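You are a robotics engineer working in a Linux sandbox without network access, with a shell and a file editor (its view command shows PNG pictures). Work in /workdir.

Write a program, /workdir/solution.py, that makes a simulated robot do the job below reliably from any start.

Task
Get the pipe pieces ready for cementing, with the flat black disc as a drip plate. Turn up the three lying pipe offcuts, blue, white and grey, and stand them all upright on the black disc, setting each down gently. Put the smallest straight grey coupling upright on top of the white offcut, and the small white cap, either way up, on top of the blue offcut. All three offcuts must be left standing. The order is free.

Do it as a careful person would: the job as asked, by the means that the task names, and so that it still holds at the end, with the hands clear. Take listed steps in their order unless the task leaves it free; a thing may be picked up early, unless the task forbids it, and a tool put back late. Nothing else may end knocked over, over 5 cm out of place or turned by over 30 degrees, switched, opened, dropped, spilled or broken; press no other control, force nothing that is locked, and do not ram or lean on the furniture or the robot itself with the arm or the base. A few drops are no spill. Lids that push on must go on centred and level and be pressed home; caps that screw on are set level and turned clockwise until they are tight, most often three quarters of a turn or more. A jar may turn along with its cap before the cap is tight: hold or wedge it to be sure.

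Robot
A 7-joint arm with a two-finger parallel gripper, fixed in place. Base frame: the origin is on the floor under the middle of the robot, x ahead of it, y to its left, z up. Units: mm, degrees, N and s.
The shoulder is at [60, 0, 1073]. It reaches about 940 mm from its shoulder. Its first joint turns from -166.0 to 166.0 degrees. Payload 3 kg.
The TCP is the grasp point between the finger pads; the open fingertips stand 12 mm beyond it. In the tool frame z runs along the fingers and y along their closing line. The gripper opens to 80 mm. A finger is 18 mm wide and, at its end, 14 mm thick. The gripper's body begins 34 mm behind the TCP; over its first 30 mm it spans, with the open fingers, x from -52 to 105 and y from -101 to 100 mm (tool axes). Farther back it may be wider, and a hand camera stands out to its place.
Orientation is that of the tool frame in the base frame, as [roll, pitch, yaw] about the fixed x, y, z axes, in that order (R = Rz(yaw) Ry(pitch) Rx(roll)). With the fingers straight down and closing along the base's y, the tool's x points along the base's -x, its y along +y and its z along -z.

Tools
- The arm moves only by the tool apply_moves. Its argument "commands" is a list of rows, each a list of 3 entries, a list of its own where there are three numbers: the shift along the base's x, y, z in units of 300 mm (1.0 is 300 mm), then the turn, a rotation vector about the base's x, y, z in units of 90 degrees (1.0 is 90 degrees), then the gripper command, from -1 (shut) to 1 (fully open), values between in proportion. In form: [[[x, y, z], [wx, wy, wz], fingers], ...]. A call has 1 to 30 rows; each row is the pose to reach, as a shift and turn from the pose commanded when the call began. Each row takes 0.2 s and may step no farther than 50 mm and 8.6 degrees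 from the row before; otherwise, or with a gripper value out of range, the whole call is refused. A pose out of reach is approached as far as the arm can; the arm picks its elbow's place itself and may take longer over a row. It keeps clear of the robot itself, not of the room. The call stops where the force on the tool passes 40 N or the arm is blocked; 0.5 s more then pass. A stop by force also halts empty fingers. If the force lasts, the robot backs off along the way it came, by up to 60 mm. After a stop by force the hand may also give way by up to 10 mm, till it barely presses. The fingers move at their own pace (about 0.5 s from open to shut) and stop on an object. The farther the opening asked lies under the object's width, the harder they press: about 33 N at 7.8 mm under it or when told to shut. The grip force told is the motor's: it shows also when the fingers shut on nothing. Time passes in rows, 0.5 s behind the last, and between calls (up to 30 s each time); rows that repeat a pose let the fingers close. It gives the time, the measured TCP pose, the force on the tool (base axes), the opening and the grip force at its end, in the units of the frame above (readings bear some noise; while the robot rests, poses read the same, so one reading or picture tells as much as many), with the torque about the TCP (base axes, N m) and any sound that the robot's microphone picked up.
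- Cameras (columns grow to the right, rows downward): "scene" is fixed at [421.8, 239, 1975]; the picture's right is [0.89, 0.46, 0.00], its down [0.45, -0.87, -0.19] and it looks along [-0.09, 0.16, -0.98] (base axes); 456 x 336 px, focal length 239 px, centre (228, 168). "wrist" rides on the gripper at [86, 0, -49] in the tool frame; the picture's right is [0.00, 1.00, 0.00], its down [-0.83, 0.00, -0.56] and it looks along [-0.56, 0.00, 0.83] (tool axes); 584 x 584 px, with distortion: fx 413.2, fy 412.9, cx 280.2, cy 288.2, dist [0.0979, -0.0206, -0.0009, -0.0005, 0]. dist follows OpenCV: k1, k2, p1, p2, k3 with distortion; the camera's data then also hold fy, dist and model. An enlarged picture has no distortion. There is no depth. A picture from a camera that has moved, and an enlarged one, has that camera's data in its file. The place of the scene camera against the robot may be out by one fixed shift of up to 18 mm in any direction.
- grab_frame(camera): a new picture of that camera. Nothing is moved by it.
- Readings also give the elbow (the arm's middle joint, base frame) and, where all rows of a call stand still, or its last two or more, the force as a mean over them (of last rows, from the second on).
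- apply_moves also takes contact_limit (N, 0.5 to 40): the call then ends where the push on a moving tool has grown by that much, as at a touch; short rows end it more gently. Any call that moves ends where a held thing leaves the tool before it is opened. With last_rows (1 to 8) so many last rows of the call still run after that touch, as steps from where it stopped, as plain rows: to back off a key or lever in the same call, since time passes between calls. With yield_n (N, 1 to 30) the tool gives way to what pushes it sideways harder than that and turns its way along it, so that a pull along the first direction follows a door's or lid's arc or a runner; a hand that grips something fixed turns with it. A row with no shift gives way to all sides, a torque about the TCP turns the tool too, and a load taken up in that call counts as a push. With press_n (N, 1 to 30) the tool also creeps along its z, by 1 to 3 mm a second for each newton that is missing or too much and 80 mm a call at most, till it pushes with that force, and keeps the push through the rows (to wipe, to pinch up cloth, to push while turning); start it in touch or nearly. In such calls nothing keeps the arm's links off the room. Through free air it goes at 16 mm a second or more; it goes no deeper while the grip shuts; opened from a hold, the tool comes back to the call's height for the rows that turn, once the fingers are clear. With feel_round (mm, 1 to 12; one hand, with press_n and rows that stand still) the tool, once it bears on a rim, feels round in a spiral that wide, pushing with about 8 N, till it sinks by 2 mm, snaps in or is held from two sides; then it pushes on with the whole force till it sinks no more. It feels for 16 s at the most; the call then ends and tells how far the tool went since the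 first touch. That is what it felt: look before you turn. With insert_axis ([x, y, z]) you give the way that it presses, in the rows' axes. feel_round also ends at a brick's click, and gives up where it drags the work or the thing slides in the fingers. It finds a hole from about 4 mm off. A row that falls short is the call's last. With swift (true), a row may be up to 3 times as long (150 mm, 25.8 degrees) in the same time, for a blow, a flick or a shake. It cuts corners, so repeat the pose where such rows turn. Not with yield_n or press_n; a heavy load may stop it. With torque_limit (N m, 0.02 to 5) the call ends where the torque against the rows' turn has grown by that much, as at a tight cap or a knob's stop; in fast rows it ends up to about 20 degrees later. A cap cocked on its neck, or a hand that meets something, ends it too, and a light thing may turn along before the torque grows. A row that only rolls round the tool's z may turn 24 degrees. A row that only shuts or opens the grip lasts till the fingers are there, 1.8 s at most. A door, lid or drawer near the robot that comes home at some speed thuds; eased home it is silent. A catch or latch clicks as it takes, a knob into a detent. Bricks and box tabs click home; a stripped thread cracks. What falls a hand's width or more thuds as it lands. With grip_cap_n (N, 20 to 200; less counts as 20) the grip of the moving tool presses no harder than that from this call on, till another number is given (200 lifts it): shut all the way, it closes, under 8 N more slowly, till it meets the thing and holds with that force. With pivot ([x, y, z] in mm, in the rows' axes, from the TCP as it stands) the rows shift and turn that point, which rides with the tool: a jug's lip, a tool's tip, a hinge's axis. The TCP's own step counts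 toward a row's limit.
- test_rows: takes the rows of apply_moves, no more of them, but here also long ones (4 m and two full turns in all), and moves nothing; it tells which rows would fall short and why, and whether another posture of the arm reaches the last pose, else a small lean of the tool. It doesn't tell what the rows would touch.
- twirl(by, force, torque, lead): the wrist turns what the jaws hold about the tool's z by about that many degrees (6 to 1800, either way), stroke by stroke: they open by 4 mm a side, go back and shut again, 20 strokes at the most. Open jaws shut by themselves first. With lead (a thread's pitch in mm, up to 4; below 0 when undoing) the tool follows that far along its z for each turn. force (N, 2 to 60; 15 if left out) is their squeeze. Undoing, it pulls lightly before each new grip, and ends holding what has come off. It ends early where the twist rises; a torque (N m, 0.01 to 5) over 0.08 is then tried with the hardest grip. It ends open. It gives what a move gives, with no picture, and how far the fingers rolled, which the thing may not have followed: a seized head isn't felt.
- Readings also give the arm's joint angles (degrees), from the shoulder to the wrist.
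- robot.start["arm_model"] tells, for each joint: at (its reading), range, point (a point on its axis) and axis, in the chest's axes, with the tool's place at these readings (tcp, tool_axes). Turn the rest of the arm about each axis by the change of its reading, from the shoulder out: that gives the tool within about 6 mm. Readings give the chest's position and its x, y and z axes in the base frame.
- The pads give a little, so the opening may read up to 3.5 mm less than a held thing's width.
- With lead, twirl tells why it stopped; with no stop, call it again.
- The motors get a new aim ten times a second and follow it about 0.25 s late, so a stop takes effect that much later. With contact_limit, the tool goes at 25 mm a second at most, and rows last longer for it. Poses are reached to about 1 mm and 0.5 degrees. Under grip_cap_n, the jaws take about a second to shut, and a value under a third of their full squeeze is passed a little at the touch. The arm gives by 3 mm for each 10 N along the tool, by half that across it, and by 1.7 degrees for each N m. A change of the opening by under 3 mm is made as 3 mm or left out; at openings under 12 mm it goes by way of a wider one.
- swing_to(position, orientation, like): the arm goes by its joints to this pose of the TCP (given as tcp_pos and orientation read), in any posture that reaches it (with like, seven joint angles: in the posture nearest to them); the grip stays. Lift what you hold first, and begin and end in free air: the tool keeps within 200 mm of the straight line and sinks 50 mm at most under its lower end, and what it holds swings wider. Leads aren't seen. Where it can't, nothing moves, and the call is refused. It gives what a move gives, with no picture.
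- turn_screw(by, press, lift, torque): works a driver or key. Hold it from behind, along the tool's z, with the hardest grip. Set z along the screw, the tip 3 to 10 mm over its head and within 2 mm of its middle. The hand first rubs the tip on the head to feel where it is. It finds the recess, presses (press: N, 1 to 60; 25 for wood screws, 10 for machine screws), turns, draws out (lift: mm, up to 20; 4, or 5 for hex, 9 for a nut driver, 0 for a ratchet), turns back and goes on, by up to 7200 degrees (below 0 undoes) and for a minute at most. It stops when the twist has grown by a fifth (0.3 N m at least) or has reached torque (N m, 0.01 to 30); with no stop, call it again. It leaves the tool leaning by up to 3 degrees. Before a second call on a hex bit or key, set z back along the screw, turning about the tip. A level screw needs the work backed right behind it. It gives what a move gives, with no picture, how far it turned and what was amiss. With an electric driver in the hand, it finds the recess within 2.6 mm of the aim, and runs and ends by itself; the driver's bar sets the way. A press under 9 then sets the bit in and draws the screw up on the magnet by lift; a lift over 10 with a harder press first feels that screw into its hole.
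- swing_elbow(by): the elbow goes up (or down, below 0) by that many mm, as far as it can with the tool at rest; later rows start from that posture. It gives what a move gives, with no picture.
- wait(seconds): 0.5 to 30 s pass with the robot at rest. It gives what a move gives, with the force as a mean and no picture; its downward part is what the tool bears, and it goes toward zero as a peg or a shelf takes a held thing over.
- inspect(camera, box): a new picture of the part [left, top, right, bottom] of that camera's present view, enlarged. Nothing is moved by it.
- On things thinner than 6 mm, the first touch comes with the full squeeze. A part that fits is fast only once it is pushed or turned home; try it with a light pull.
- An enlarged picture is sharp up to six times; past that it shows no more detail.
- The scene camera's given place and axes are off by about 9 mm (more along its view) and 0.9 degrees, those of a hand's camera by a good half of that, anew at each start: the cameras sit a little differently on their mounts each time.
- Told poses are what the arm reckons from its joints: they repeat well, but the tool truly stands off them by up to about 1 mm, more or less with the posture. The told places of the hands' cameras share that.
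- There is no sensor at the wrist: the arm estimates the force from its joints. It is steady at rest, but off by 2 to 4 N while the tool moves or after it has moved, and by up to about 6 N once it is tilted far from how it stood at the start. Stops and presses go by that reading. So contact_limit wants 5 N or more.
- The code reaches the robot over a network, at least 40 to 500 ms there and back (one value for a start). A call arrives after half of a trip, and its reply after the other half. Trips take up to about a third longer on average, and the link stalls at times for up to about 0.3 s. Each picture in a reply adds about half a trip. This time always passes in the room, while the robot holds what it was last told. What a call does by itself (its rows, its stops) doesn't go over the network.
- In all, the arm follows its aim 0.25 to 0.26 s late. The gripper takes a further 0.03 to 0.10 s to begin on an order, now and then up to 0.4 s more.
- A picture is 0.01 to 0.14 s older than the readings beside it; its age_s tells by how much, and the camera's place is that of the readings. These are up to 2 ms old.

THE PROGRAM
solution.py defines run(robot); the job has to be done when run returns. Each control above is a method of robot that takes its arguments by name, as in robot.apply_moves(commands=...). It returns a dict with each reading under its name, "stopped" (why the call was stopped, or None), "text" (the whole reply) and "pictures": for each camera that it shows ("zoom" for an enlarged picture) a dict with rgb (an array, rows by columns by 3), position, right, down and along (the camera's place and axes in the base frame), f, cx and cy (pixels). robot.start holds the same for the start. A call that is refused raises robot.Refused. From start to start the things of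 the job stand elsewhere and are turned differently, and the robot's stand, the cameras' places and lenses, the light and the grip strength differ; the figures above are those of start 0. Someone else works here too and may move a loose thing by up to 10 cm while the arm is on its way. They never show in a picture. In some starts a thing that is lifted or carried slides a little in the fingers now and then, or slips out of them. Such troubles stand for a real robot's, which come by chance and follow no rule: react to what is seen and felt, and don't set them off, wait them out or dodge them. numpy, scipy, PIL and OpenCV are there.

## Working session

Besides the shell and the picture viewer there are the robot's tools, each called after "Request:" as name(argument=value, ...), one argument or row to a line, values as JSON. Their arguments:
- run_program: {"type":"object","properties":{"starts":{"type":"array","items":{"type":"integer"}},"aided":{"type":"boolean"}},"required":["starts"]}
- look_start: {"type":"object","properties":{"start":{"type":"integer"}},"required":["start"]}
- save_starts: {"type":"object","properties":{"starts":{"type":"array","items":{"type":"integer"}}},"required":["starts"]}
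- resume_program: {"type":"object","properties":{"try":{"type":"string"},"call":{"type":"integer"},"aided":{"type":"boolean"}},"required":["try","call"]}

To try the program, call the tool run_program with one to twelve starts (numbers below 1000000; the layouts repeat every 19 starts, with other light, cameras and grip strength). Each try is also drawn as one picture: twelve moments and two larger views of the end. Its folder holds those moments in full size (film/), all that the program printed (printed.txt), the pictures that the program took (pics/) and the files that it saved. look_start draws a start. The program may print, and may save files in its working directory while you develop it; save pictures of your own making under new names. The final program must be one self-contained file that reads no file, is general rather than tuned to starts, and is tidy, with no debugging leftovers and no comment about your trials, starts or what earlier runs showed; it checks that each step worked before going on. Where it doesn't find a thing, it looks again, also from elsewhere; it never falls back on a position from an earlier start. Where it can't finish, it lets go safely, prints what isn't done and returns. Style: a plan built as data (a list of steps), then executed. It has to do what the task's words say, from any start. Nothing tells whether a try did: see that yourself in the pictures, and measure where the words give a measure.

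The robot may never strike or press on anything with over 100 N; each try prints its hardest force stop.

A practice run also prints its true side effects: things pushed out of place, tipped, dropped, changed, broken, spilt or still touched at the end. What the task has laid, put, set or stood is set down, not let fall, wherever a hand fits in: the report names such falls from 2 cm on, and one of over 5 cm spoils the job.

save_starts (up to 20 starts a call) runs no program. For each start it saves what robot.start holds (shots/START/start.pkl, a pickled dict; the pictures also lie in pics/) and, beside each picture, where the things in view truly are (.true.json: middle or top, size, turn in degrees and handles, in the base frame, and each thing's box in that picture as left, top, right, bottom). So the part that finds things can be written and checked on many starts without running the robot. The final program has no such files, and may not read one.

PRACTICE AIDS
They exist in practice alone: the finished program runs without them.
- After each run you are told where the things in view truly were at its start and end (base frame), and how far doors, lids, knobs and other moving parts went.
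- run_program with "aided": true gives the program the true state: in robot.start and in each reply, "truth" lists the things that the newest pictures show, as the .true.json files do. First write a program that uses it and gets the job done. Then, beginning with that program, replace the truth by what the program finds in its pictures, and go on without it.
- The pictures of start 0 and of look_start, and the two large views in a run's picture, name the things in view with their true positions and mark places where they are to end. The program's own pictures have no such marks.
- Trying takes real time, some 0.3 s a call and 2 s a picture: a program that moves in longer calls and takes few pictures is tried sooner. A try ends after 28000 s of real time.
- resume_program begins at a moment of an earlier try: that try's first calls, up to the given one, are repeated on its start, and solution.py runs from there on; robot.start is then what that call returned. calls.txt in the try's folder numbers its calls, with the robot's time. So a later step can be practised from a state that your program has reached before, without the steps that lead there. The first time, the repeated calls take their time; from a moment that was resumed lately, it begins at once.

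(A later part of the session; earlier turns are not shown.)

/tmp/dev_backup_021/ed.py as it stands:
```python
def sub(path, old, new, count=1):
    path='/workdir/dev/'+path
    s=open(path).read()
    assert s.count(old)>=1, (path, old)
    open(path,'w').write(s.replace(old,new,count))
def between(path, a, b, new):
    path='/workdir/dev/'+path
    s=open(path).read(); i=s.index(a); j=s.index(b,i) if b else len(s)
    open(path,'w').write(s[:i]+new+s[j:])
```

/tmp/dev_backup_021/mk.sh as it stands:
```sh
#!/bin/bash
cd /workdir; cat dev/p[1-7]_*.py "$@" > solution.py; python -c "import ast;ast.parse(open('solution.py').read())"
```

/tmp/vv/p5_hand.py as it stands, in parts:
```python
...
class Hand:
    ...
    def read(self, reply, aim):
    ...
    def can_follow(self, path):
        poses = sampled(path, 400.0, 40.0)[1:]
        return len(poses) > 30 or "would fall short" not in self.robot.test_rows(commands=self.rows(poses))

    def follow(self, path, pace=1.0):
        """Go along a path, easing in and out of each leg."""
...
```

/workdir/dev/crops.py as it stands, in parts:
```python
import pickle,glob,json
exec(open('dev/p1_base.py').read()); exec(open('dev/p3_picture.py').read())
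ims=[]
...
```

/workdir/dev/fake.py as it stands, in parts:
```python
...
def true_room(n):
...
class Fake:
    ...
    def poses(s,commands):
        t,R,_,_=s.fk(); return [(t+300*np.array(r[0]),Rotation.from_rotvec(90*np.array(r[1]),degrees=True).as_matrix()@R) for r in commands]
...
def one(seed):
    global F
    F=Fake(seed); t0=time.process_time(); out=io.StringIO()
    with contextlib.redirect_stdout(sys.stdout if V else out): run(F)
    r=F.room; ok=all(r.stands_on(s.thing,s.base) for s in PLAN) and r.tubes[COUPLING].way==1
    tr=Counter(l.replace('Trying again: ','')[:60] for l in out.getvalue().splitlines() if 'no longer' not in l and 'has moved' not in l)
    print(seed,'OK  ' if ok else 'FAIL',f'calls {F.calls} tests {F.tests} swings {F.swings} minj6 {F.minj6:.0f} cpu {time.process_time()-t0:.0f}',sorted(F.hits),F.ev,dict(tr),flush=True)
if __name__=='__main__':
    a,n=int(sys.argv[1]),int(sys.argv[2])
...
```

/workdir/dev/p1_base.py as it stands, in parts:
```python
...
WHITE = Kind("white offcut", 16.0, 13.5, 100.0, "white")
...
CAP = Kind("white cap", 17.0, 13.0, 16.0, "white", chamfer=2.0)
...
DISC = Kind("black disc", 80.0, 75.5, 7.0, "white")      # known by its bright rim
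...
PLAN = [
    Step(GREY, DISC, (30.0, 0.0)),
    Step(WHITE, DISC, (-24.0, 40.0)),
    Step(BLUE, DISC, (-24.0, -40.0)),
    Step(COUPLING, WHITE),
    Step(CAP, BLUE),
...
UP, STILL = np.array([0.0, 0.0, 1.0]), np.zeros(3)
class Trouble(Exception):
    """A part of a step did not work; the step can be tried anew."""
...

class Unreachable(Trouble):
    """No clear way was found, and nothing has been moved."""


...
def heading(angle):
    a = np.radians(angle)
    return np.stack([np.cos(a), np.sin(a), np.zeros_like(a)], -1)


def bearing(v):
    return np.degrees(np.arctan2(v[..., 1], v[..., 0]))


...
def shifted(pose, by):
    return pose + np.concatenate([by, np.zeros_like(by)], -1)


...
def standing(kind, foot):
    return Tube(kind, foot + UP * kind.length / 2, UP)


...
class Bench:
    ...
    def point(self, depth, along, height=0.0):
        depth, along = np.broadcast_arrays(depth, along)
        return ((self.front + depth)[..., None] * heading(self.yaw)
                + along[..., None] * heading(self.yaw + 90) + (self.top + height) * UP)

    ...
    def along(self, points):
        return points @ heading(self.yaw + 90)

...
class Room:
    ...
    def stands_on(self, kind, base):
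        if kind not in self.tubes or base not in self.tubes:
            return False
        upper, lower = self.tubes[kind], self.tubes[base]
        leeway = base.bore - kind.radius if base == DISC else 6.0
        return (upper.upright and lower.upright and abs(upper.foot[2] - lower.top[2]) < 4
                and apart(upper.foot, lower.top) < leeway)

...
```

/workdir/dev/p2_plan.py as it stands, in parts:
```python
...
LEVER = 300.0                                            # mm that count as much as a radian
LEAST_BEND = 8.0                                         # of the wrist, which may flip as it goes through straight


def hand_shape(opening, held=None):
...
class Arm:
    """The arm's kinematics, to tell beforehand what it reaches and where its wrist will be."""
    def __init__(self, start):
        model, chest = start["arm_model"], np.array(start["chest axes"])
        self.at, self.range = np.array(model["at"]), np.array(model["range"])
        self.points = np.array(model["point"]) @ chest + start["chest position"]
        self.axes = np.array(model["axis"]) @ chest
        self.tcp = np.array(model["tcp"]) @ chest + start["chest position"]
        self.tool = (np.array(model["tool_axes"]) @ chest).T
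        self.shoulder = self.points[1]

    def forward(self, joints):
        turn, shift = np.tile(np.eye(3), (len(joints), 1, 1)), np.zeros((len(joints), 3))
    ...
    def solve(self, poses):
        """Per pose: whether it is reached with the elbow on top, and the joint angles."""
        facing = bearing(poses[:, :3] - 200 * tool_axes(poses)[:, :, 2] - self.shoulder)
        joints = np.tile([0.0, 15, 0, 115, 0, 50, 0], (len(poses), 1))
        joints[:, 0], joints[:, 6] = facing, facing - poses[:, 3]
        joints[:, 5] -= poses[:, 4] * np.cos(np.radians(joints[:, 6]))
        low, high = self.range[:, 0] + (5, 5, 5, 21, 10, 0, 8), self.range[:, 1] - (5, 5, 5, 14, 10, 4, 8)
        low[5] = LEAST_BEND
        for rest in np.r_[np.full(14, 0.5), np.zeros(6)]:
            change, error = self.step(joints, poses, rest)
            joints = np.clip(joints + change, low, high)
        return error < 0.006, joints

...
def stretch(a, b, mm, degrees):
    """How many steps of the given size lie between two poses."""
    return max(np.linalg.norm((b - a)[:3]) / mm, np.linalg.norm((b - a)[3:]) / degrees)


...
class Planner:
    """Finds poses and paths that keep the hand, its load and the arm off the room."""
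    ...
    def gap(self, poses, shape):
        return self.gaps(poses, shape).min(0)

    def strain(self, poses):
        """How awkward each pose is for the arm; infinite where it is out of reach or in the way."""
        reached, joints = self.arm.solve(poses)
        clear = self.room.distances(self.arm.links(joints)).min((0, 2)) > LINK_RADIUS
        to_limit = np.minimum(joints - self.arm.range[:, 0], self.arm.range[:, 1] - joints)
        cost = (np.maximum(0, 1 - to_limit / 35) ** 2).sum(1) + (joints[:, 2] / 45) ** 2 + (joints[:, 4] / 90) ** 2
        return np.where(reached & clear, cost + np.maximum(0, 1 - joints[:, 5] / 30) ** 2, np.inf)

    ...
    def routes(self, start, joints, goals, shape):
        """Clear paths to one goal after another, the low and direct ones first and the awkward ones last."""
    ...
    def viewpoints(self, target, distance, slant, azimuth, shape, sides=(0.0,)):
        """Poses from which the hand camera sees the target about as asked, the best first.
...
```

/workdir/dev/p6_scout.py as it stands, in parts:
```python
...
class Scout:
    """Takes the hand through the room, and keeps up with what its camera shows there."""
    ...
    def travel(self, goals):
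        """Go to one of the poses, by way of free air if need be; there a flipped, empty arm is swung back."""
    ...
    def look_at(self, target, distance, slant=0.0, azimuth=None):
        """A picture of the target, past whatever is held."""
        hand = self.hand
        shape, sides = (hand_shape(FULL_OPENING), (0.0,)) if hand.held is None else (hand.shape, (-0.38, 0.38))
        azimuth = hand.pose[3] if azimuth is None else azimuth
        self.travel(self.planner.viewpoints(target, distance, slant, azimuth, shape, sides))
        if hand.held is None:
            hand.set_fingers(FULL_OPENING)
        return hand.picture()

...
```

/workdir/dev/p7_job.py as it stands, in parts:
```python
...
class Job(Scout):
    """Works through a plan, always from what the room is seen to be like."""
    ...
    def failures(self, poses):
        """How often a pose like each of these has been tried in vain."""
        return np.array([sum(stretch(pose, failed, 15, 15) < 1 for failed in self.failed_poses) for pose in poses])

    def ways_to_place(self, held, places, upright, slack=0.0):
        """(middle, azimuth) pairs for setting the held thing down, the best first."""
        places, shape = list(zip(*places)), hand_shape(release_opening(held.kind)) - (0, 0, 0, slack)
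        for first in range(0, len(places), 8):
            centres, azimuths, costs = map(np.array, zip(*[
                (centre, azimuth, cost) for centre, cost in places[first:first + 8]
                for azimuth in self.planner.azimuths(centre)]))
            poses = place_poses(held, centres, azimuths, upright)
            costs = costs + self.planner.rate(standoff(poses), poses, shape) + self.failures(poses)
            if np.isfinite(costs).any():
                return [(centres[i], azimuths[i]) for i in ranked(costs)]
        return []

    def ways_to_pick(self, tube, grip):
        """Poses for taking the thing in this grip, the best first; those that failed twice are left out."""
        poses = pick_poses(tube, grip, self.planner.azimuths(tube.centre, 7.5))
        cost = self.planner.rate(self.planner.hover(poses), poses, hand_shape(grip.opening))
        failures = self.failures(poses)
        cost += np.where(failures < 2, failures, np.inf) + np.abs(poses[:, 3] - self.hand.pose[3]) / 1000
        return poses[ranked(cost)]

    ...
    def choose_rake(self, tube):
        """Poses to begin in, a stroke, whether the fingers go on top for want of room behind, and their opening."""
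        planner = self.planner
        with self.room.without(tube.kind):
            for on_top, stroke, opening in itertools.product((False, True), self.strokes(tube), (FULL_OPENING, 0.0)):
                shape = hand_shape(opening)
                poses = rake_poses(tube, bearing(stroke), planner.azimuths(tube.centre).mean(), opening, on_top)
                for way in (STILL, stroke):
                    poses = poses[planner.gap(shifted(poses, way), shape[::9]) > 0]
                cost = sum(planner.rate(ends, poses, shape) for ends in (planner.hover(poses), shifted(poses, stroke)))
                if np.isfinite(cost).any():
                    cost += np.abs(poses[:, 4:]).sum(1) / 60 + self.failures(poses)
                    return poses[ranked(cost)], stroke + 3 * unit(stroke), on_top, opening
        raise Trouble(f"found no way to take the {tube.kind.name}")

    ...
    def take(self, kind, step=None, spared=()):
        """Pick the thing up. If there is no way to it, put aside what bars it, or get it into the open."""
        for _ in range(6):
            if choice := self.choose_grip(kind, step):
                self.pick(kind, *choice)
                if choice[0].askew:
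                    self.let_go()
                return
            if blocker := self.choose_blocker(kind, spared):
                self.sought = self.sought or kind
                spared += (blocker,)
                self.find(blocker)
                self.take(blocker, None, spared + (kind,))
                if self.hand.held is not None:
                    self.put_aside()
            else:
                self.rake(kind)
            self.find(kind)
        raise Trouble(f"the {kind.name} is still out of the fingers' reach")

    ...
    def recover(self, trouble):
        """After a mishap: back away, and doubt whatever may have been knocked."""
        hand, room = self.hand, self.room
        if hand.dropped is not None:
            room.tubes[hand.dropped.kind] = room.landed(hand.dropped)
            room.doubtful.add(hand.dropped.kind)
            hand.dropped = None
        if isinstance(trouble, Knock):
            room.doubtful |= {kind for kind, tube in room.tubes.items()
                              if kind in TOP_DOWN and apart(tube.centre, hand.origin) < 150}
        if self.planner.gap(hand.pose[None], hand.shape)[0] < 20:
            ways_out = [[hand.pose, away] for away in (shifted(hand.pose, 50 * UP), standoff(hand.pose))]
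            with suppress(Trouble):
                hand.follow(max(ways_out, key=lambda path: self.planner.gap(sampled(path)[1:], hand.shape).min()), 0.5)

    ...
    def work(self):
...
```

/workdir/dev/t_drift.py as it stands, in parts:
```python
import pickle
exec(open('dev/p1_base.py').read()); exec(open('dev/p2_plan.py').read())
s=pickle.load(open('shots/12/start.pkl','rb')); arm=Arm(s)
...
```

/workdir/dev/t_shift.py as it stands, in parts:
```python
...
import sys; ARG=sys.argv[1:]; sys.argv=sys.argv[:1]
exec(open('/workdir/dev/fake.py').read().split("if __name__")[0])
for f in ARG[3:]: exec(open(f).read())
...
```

```bash
cd /workdir; grep -h "TRUTH moved black disc" runs/*/moves.txt | head; cat > /tmp/e4.py <<'E'
exec(open('/workdir/dev/ed.py').read())
sub('p1_base.py','''class Unreachable(Trouble):''','''class Cornered(Trouble):
    """No grip fits a thing, and it could not be got into the open."""


class Unreachable(Trouble):''')
P='p2_plan.py'
sub(P,'''LEAST_BEND = 8.0                                         # of the wrist, which may flip as it goes through straight
''','''LEAST_BEND = 8.0                                         # of the wrist, which may flip as it goes through straight
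EASY_FOLD, FULL_FOLD = 14.0, 4.0                         # what the elbow keeps from its end
''')
sub(P,'''        self.shoulder = self.points[1]
''','''        self.shoulder = self.points[1]
        self.fold = EASY_FOLD
''')
sub(P,'(5, 5, 5, 14, 10, 4, 8)','(5, 5, 5, self.fold, 10, 4, 8)')
J='p7_job.py'
sub(J,'raise Trouble(f"found no way to take the','raise Cornered(f"found no way to take the')
sub(J,'''raise Trouble(f"the {kind.name} is still out''','''raise Cornered(f"the {kind.name} is still out''')
sub(J,'''        if isinstance(trouble, Knock):
''','''        if isinstance(trouble, Cornered):                   # folded tighter, the arm has more ways near its base
            self.planner.arm.fold = FULL_FOLD
        if isinstance(trouble, Knock):
''')
E
python /tmp/e4.py; cat > dev/t_corner.py <<'E'
"""Whole fake jobs with a thing starting in an awkward place: python dev/t_corner.py part parts"""
import sys; ARG=sys.argv[1:]; sys.argv=sys.argv[:1]+[a for a in ARG if a=='-v']
exec(open('/workdir/dev/fake.py').read().split("if __name__")[0])
CASES=[(12,CAP,29,-131),(12,CAP,52,-153),(12,CAP,49,-125),(12,CAP,39,-146),(12,CAP,25,-100),(10,CAP,51,-209),(10,CAP,57,-199),(10,CAP,35,-180),
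       (2,WHITE,49,-287),(13,WHITE,40,-281),(14,WHITE,57,-291),(18,WHITE,56,-291),(13,WHITE,36,-307),(14,WHITE,48,-286)]
_i=Fake.__init__
for n,k,d,a in CASES[int(ARG[0])::int(ARG[1])]:
    def init(s,seed):
        _i(s,seed); s.movee=None; s.slip=0; r=s.room; t=r.tubes[k]; r.tubes[k]=replace(t,centre=r.bench.point(float(d),r.bench.along(r.tray.centre)+a,t.centre[2]-860))
    Fake.__init__=init; print(k.name,d,a,end=' '); one(n)
E
python dev/t_corner.py 0 2 > /tmp/a.txt 2>&1 & python dev/t_corner.py 1 2 > /tmp/b.txt 2>&1; wait; cat /tmp/a.txt /tmp/b.txt | cut -c1-300
```

```text
  TRUTH moved black disc [757.0, 322.0, 863.0] -> [757.0, 328.0, 863.0] 0
Still running in the background as job /tmp/bash_jobs.1000/60f333e885c3 (pid 12341).
```

```bash
cd /workdir; cat /tmp/bash_jobs.1000/60f333e885c3/rc 2>/dev/null; cat /tmp/a.txt /tmp/b.txt | cut -c1-330; ps aux | grep t_corner | grep -v grep | wc -l
```

```text
white cap 29 -131 12 OK   calls 164 tests 29 swings 0 minj6 8 cpu 16 [] [] {'found no way to take the white cap.': 1}
white cap 49 -125 12 FAIL calls 83 tests 36 swings 0 minj6 52 cpu 6 [] [] {'found no clear way.': 4, 'Not done: the grey offcut is not seen standing on the black ': 1, 'Not done: the white offcut is not seen standing on the black': 1, 'Not done: the blue offcut is not seen standing on the black ': 1, 'Not done: the smallest coup
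white cap 25 -100 12 OK   calls 199 tests 35 swings 0 minj6 19 cpu 18 ['hand'] ['rake', 'rake', 'rake'] {}
white cap 57 -199 10 OK   calls 207 tests 39 swings 1 minj6 -33 cpu 525 [] ['rake', 'rake'] {'found no way to take the white cap.': 1, 'found no clear way.': 1}
white offcut 49 -287 2 OK   calls 231 tests 37 swings 0 minj6 18 cpu 16 ['hand'] ['rake'] {'found no way to take the white offcut.': 1}
white offcut 57 -291 14 OK   calls 199 tests 34 swings 0 minj6 21 cpu 12 ['hand'] ['rake'] {'found no way to take the white offcut.': 1}
white offcut 36 -307 13 OK   calls 180 tests 32 swings 0 minj6 24 cpu 12 [] [] {'found no way to take the white offcut.': 1}
white cap 52 -153 12 FAIL calls 85 tests 36 swings 0 minj6 52 cpu 6 [] [] {'found no clear way.': 4, 'Not done: the grey offcut is not seen standing on the black ': 1, 'Not done: the white offcut is not seen standing on the black': 1, 'Not done: the blue offcut is not seen standing on the black ': 1, 'Not done: the smallest coup
white cap 39 -146 12 FAIL calls 82 tests 36 swings 0 minj6 52 cpu 6 [] [] {'found no clear way.': 4, 'Not done: the grey offcut is not seen standing on the black ': 1, 'Not done: the white offcut is not seen standing on the black': 1, 'Not done: the blue offcut is not seen standing on the black ': 1, 'Not done: the smallest coup
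1
```

```bash
cd /workdir; kill -- -$(cat /tmp/bash_jobs.1000/60f333e885c3/pid) 2>/dev/null; (timeout 100 python dev/t_corner.py 2 99 -v > /tmp/a.txt 2>&1 & timeout 100 python -u dev/t_corner.py 7 99 -v > /tmp/b.txt 2>&1; wait); head -40 /tmp/a.txt | cut -c1-150; echo ...; tail -22 /tmp/b.txt | cut -c1-170
```

```text
white cap 49 -125 > survey
     [ 550. -411. 1180.] [ 0. -0.  0.] [-48  22  13  71 -10  96 -30] 80 
     [ 550. -411. 1180.] [ -6. -10.   0.] [-48  22  13  71 -10  96 -30] 80 
     [ 498. -284. 1191.] [ -6. -10.   0.] [-40  16  15  79 -16 117 -22] 80 
     [ 498. -284. 1191.] [ -5. -34.  -0.] [-40  16  15  79 -16 117 -22] 80 
     [ 550. -143. 1180.] [ -5. -34.  -0.] [-37  -3  21 105  -2  88 -17] 80 
     [ 550. -143. 1180.] [  2. -10.   0.] [-37  -3  21 105  -2  88 -17] 80 
     [ 478.   -0. 1191.] [  2. -10.   0.] [-30  -3  29 102   1 115  -1] 80 
     [ 478.   -0. 1191.] [ -0. -34.  -0.] [-30  -3  29 102   1 115  -1] 80 
     [ 550.  143. 1180.] [ -0. -34.  -0.] [-23  -4  37 105   5  88  15] 80 
     [ 550.  143. 1180.] [ -2. -10.   0.] [-23  -4  37 105   5  88  15] 80 
     [ 550.  143. 1180.] [ -2. -10.   0.] [-23  -4  37 105   5  88  15] 80 
     [ 458.  275. 1191.] [ -2. -10.   0.] [-16   6  44  95  16 108  37] 80 
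     [ 458.  275. 1191.] [ -7. -34.  -0.] [-16   6  44  95  16 108  37] 80 
     [ 458.  275. 1191.] [ -7. -34.  -0.] [-16   6  44  95  16 108  37] 80 
     [ 551.  436. 1180.] [ -7. -34.  -0.] [  9  30  45  68 -12  95  59] 80 
     [ 551.  436. 1180.] [ -9. -10.   0.] [  9  30  45  68 -12  95  59] 80 
     [ 551.  436. 1180.] [ -9. -10.   0.] [  9  30  45  68 -12  95  59] 80 
> find white cap
     [ 409.  102. 1041.] [ -9. -10.   0.] [-18 -29  30 147  19  69  15] 80 
     [ 409.  102. 1041.] [-16. -10.   0.] [-18 -29  30 147  19  69  15] 80 
     [ 465.   64. 1039.] [-16. -10.   0.] [-28  -8  25 131  26  84  33] 80 
     [ 465.   64. 1039.] [-46. -34.  -0.] [-28  -8  25 131  26  84  33] 80 
Trying again: found no clear way.
> recover
> survey
     [ 585. -345. 1180.] [-46. -34.  -0.] [-42  21  10  73  -1  96  18] 80 
     [ 585. -345. 1180.] [-51. -10.   0.] [-42  21  10  73  -1  96  18] 80 
     [ 483. -312. 1191.] [-51. -10.   0.] [-47  18   9  75   5 120  14] 80 
     [ 483. -312. 1191.] [-50. -34.  -0.] [-47  18   9  75   5 120  14] 80 
     [ 636. -181. 1191.] [-50. -34.  -0.] [-37  12  11  89  31  88  73] 80 
     [ 636. -181. 1191.] [-103.  -34.    0.] [-37  12  11  89  31  88  73] 80 
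     [ 425.  -40. 1191.] [-103.  -34.    0.] [-37 -35  10 137  38  88  71] 80 
     [ 425.  -40. 1191.] [-105.  -34.    0.] [-37 -35  10 137  38  88  71] 80 
     [ 634.  100. 1191.] [-105.  -34.    0.] [-31  -4  31 110  38  67  93] 80 
     [ 634.  100. 1191.] [-107.  -34.    0.] [-31  -4  31 110  38  67  93] 80 
     [ 634.  100. 1191.] [-107.  -34.    0.] [-31  -4  31 110  38  67  93] 80 
     [ 422.  239. 1191.] [-107.  -34.    0.] [-19 -34  30 133  51  83  79] 80 
     [ 422.  239. 1191.] [-82. -34.   0.] [-19 -34  30 133  51  83  79] 80 
     [ 422.  239. 1191.] [-82. -34.   0.] [-19 -34  30 133  51  83  79] 80 
...
     [272. 244. 902.] [-41. -38.   0.] [ 37 -12  -3 162  47  53  38] 34 
     [272. 244. 917.] [-41. -38.   0.] [ 37 -15  -3 162  46  55  40] 34 
     [433. 213. 960.] [-41. -38.   0.] [ 35  12  -6 119   2  87   1] 34 
     [ 595.  182. 1003.] [ 27. -38.  -0.] [ 33  16  -4 109 -34  75 -51] 34 
     [ 757.  151. 1045.] [ 95. -38.   0.] [  15   19   -3  108  -42   26 -116] 34 
     [ 757.  151. 1030.] [163. -38.  -0.] [  16   20   -3  108  -44   24 -114] 34 
     [ 806.  201. 1030.] [163. -38.  -0.] [  18   30   -1   93  -40   31 -117] 34 
     [ 806.  201. 1030.] [163. -38.  -0.] [  18   30   -1   93  -40   31 -117] 34 
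     [ 849.  188. 1027.] [163. -38.  -0.] [  15   37    0   82  -37   33 -122] 34 
     [ 849.  188. 1027.] [163. -38.  -0.] [  15   37    0   82  -37   33 -122] 34 
     [ 849.  188. 1014.] [163. -38.  -0.] [  15   38    0   82  -37   32 -121] 34 touch
     [ 849.  188. 1014.] [163. -38.  -0.] [  15   38    0   82  -37   32 -121] 47 
     [ 806.  201. 1030.] [163. -38.  -0.] [  18   30   -1   93  -40   31 -117] 47 
     [ 806.  201. 1030.] [163. -38.  -0.] [  18   30   -1   93  -40   31 -117] 47 
> find white cap
     [ 739.  190. 1038.] [163. -38.  -0.] [  20   18   -3  109  -45   27 -110] 47 
     [ 627.  225. 1113.] [163. -38.  -0.] [  26    0    1  119  -39   45 -103] 47 
     [ 715.  170. 1173.] [154. -35.  -0.] [  17    3   -3  120   -3    9 -176] 47 
     [ 771.  169. 1159.] [193. -48.  -0.] [  15   12   -2  109    1   10 -181] 47 
     [ 771.  169. 1159.] [193. -48.  -0.] [  15   12   -2  109    1   10 -181] 80 
     [ 771.  169. 1159.] [193. -48.  -0.] [  15   12   -2  109    1   10 -181] 80 
10 OK   calls 198 tests 35 swings 1 minj6 9 cpu 17 ['hand'] ['rake'] {}
```

```bash
cd /workdir; python - <<'E'
exec(open('/workdir/dev/ed.py').read())
sub('p6_scout.py','''        """A picture of the target, past whatever is held."""''','''        """A picture of the target, past whatever is held, and from farther off if the hand has no room."""''')
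sub('p6_scout.py','''        self.travel(self.planner.viewpoints(target, distance, slant, azimuth, shape, sides))
''','''        goals = self.planner.viewpoints(target, distance, slant, azimuth, shape, sides)
        if not len(goals):
            goals = self.planner.viewpoints(target, distance + 90, slant, azimuth, shape, sides)
        self.travel(goals)
''')
E
(for i in 1 2 3; do timeout 60 python dev/t_corner.py $i 99; done > /tmp/a.txt 2>&1 & timeout 80 python -u dev/t_corner.py 5 99 -v > /tmp/b.txt 2>&1; wait); cat /tmp/a.txt | cut -c1-250; echo ...; tail -32 /tmp/b.txt | cut -c1-170
```

```text
white cap 39 -146 12 OK   calls 183 tests 31 swings 0 minj6 -33 cpu 35 [] [] {'found no way to take the white cap.': 1, 'the arm fell short of a pose.': 1}
...
     [ 308.  336. 1110.] [189. -10.  -0.] [  46  -36   11  154  -10   41 -141] 0 
Trying again: found no clear way.
> recover
> find white cap
     [ 292.  285. 1041.] [204. -25.   0.] [  45  -35    8  158   -3   49 -135] 0 
     [ 292.  285. 1041.] [189. -10.   0.] [  45  -35    8  158   -3   49 -135] 80 
     [ 292.  285. 1041.] [189. -10.   0.] [  45  -35    8  158   -3   49 -135] 80 
> choose_grip white cap white cap
  GRIP None
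> rake white cap
     [ 292.  285. 1041.] [189. -10.   0.] [  45  -35    8  158   -3   49 -135] 0 
     [ 308.  336. 1110.] [189. -10.   0.] [  46  -36   11  154  -10   41 -141] 0 
Trying again: found no clear way.
> recover
> find white cap
     [ 292.  285. 1041.] [204. -25.   0.] [  45  -35    8  158   -3   49 -135] 0 
     [ 292.  285. 1041.] [189. -10.   0.] [  45  -35    8  158   -3   49 -135] 80 
     [ 292.  285. 1041.] [189. -10.   0.] [  45  -35    8  158   -3   49 -135] 80 
> choose_grip white cap white cap
  GRIP None
> rake white cap
     [ 292.  285. 1041.] [189. -10.   0.] [  45  -35    8  158   -3   49 -135] 0 
     [ 308.  336. 1110.] [189. -10.   0.] [  46  -36   11  154  -10   41 -141] 0 
Trying again: found no clear way.
> recover
> find white cap
     [ 292.  285. 1041.] [204. -25.   0.] [  45  -35    8  158   -3   49 -135] 0 
     [ 292.  285. 1041.] [189. -10.   0.] [  45  -35    8  158   -3   49 -135] 80 
     [ 292.  285. 1041.] [189. -10.   0.] [  45  -35    8  158   -3   49 -135] 80 
> choose_grip white cap white cap
  GRIP None
> rake white cap
```

```bash
cd /workdir; grep -n "GRIP\|Trying\|^> " /tmp/b.txt | tail -42 | head -24 | cut -c1-150; cat > /tmp/dbg.py <<'E'
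import sys; A=sys.argv[1:]; sys.argv=['x','99','99']
exec(open('/workdir/dev/t_corner.py').read())
n,k,d,a=CASES[int(A[0])]
def init(s,seed):
    _i(s,seed); s.movee=None; s.slip=0; r=s.room; t=r.tubes[k]; r.tubes[k]=replace(t,centre=r.bench.point(float(d),r.bench.along(r.tray.centre)+a,t.centre[2]-860))
Fake.__init__=init
class Done(BaseException): pass
np.set_printoptions(precision=0,suppress=True,linewidth=170)
def go_to(s,goals):
    hand=s.hand; pl=s.planner; n=0
    for path in pl.routes(hand.pose,hand.joints,goals,hand.shape):
        n+=1
        if hand.can_follow(path): hand.follow(path); return path[-1]
    if len(goals):
        print('NO WAY from',hand.pose,hand.joints,'fold',pl.arm.fold,'goals',len(goals),'routes offered',n,'held',hand.held and hand.held.kind.name,'opening',hand.opening)
        for g in goals[:4]:
            print('  goal',g,'gap',pl.gap(g[None],hand.shape),'joints',pl.arm.solve(g[None])[1][0],'| above:',[bool(np.isfinite(pl.strain(shifted(g,h*UP)[None]))[0]) for h in (15,35,60,90,130,180)])
        raise Done
    raise Unreachable('found no clear way')
Scout.go_to=go_to
try: one(n)
except Done: pass
E
(timeout 200 python /tmp/dbg.py 5; timeout 200 python /tmp/dbg.py 6) > /tmp/a.txt 2>&1 & (timeout 200 python /tmp/dbg.py 1; timeout 200 python /tmp/dbg.py 2) > /tmp/c.txt 2>&1; wait; cat /tmp/a.txt /tmp/c.txt
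```

```text
99:> pick blue offcut
107:> set_down black disc
120:> find smallest coupling
128:> choose_grip smallest coupling smallest coupling
129:  GRIP (Grip(lean=25, depth=11.142857142857142, opening=42.0, askew=False), array([127., 623., 892., 166.,  25.,   0.]))
130:> pick smallest coupling
141:> set_down white offcut
143:> put_aside
144:> set_down
155:> find smallest coupling
159:> choose_grip smallest coupling smallest coupling
160:  GRIP (Grip(lean=-38, depth=11.142857142857142, opening=42.0, askew=False), array([535., 350., 888., 119., -38.,   0.]))
161:> pick smallest coupling
169:> set_down white offcut
179:> find white cap
183:> choose_grip white cap white cap
184:  GRIP None
185:> rake white cap
186:Trying again: found no way to take the white cap.
187:> recover
188:> find white cap
191:> choose_grip white cap white cap
192:  GRIP None
193:> rake white cap
12 OK   calls 178 tests 33 swings 1 minj6 -33 cpu 93 [] ['rake'] {'found no way to take the white cap.': 1, 'the arm fell short of a pose.': 1}
```

```bash
cd /workdir; python - <<'E'
s=open('/tmp/dbg.py').read()
s=s.replace("try: one(n)","_ri=Planner.route_ideas\nPlanner.route_ideas=lambda s,a,b: itertools.islice(_ri(s,a,b),45)\ntry: one(n)")
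open('/tmp/dbg.py','w').write(s)
E
(timeout 130 python -u /tmp/dbg.py 5; timeout 130 python -u /tmp/dbg.py 6) > /tmp/a.txt 2>&1 & (timeout 130 python -u /tmp/dbg.py 1; timeout 130 python -u /tmp/dbg.py 2) > /tmp/c.txt 2>&1; wait; cat /tmp/a.txt /tmp/c.txt
```

```text
(no output)
```

```bash
cd /workdir; sed -i "s/^class Done(BaseException): pass/class Done(BaseException): pass\nprint=partial(print,file=sys.__stdout__,flush=True)/" /tmp/dbg.py; (timeout 130 python -u /tmp/dbg.py 5; timeout 130 python -u /tmp/dbg.py 6) > /tmp/a.txt 2>&1 & (timeout 130 python -u /tmp/dbg.py 1; timeout 130 python -u /tmp/dbg.py 2) > /tmp/c.txt 2>&1; wait; cat /tmp/a.txt /tmp/c.txt
```

```text
Trying again: found no way to take the white cap.
NO WAY from [ 292.  285. 1041.  189.  -10.   -0.] [  45.  -35.    8.  158.   -3.   49. -135.] fold 4.0 goals 1 routes offered 0 held None opening 0.0
  goal [245. 308. 951. 219. -40.   0.] gap [12.] joints [  55.  -24.   -5.  168. -109.    9.  -63.] | above: [False, False, False, False, False, True]
Trying again: found no way to take the white cap.
NO WAY from [ 290.  290. 1041.  175.  -10.   -0.] [  48.  -33.    7.  157.   -6.   51. -118.] fold 4.0 goals 1 routes offered 0 held None opening 0.0
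  goal [242. 319. 951. 219. -40.   0.] gap [5.] joints [  55.  -23.   -3.  167. -108.   10.  -63.] | above: [True, False, False, False, False, True]
Trying again: found no way to take the white cap.
NO WAY from [ 413.   76. 1041.  -20.  -10.    0.] [-31. -33.  38. 147.  24.  72.  11.] fold 4.0 goals 1 routes offered 0 held None opening 80.0
  goal [430.  48. 951. 156. -40.   0.] gap [1.] joints [ -1. -23.   6. 167. -91.  16. -65.] | above: [True, False, False, False, True, True]
Trying again: found no way to take the white cap.
NO WAY from [ 409.  102. 1041.  -16.  -10.    0.] [-27. -32.  38. 147.  24.  71.  11.] fold 4.0 goals 1 routes offered 0 held None opening 80.0
  goal [430.  75. 951. 165. -40.   0.] gap [7.] joints [  4. -22.   2. 166. -99.  13. -64.] | above: [True, False, False, False, False, True]
```

```bash
cd /workdir; cat > dev/t_strip.py <<'E'
"""Fake jobs with only the cap left, in the strip before the tray: python dev/t_strip.py layout [variant.py..]"""
import sys; ARG=sys.argv[1:]; sys.argv=sys.argv[:1]+[a for a in ARG if a=='-v']
exec(open('/workdir/dev/fake.py').read().split("if __name__")[0])
_ri=Planner.route_ideas; Planner.route_ideas=lambda s,a,b: itertools.islice(_ri(s,a,b),50)
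for f in ARG[1:]:
    if f.endswith('.py'): exec(open(f).read())
def case(n,d,a):
    global F
    F=Fake(n); F.movee=None; F.slip=0; r=F.room; job=Job(F,PLAN); c=r.tubes[DISC].top; ah=bearing(c-job.planner.arm.shoulder)
    for s in PLAN[:4]: r.tubes[s.thing]=replace(standing(s.thing,c+s.spot[0]*heading(ah)+s.spot[1]*heading(ah+90) if s.base==DISC else r.tubes[s.base].top),way=int(s.thing.marked))
    r.tubes[CAP]=standing(CAP,r.bench.point(float(d),r.bench.along(r.tray.centre)+a))
    def survey():
        room=job.room; room.bench=replace(r.bench,doubt=10,low_from=r.bench.along(r.tray.centre)-208); room.tray=r.tray; room.tubes=dict(r.tubes); room.elbows=r.elbows
        pl=room.bench.along(np.array([room.tray.centre]+[u.centre for u in true_room(n%19).tubes.values()])); room.span=pl.min(),pl.max()
    job.survey=survey; out=io.StringIO()
    with contextlib.redirect_stdout(sys.stdout if V else out): job.work()
    ok=all(r.stands_on(s.thing,s.base) for s in PLAN)
    return ('ok' if ok else '##')+f" m{job.mishaps[CAP]:<2d}r{F.ev.count('rake')}{'F' if F.minj6<0 else ' '}{'L' if 'link' in F.hits else ' '}"
if __name__=='__main__':
    t0=time.process_time()
    for n in map(int,ARG[0].split(',')):
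        for d in (28,40,52): print(n,d,' | '.join(case(n,d,a) for a in (-210,-180,-150,-120)),flush=True)
    print('cpu',round(time.process_time()-t0))
E
python - <<'E'
exec(open('/workdir/dev/ed.py').read())
sub('p7_job.py','''        """How often a pose like each of these has been tried in vain."""
        return np.array([sum(stretch(pose, failed, 15, 15) < 1 for failed in self.failed_poses) for pose in poses])
''','''        """How often a pose like each of these has been tried in vain."""
        return np.array([sum(stretch(pose, failed, 15, 15) < 1 for failed in self.failed_poses) for pose in poses])

    def discouragement(self, poses):
        """A cost for having failed in such a pose, which after a second time rules it out."""
        failures = self.failures(poses)
        return np.where(failures < 2, failures, np.inf)
''')
sub('p7_job.py','''the best first; those that failed twice are left out."""''','''the best first."""''')
sub('p7_job.py','''        failures = self.failures(poses)
        cost += np.where(failures < 2, failures, np.inf) + np.abs''','''        cost += self.discouragement(poses) + np.abs''')
sub('p7_job.py','''                if np.isfinite(cost).any():
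                    cost += np.abs(poses[:, 4:]).sum(1) / 60 + self.failures(poses)
''','''                cost += np.abs(poses[:, 4:]).sum(1) / 60 + self.discouragement(poses)
                if np.isfinite(cost).any():
''')
E
cat > /tmp/v_twist.py <<'E'
_solve0=Arm.solve
def solve(s,poses):
    ok,q=_solve0(s,poses); return ok&((q[:,3]<160.5)|(np.abs(q[:,4])<80)),q
Arm.solve=solve
E
timeout 560 python dev/t_strip.py 12,10 > /tmp/a.txt 2>&1 & timeout 560 python dev/t_strip.py 12,10 /tmp/v_twist.py > /tmp/b.txt 2>&1; wait; cat /tmp/a.txt; echo; cat /tmp/b.txt
```

```text
12 28 ok m0 r0   | ok m0 r1   | ok m1 r1   | ok m1 r0  
12 40 ok m0 r0   | ok m1 r0   | ok m2 r0F  | ok m1 r0F 

12 28 ok m0 r0   | ok m0 r1   | ok m1 r1   | ok m1 r0  
12 40 ok m0 r0   | ok m1 r0   | ok m1 r1   | ok m1 r1F 
12 52 ok m0 r2   | ok m1 r1   | ok m1 r2F  | ok m1 r3F 
10 28 ok m0 r1   | ok m2 r0   | ok m2 r1   | ok m2 r0  
10 40 ok m0 r1   | ok m1 r1   | ok m1 r2   | ok m1 r2  
10 52 ok m1 r2   | ok m1 r2   | ## m12r0   | ok m1 r4F 
cpu 371
```

```bash
cd /workdir; ls dev; wc -l dev/p[1-7]_*.py; cat /tmp/v_twist.py; cat dev/mk.sh
```

```text
aided.py
crops.py
ed.py
fake.py
fdraw.py
force.py
force2.py
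force3.py
fsum.py
lib.py
m1.py
mk.sh
mk_loads.py
old
old2
old3
p1_base.py
p2_plan.py
p3_picture.py
p4_vision.py
p5_hand.py
p6_scout.py
p7_job.py
probe_near.py
reach.sh
rep.py
res.py
res2.py
see.py
sheet.py
sheet2.py
spy.py
t_back.py
t_bench.py
t_cal.py
t_capload.py
t_capreg.py
t_col.py
t_corner.py
t_cover.py
t_dim.py
t_drift.py
t_drops.py
t_elbow.py
t_false.py
t_ik.py
t_j5.py
t_j5b.py
t_label.py
t_load.py
t_load2.py
t_loads.py
t_marks.py
t_moved.py
t_moves.py
t_ov.py
t_reach.py
t_search.py
t_shift.py
t_slide.py
t_slide_set.py
t_strip.py
t_survey.py
t_track.py
t_tray.py
t_views.py
tops.py
  343 dev/p1_base.py
  358 dev/p2_plan.py
   99 dev/p3_picture.py
  326 dev/p4_vision.py
  123 dev/p5_hand.py
  223 dev/p6_scout.py
  410 dev/p7_job.py
 1882 total
_solve0=Arm.solve
def solve(s,poses):
    ok,q=_solve0(s,poses); return ok&((q[:,3]<160.5)|(np.abs(q[:,4])<80)),q
Arm.solve=solve
#!/bin/bash
cd /workdir; cat dev/p[1-7]_*.py "$@" > solution.py; mkdir -p /tmp/imp; cd /tmp/imp; python -c "import runpy;runpy.run_path('/workdir/solution.py')['run']" && echo built
```

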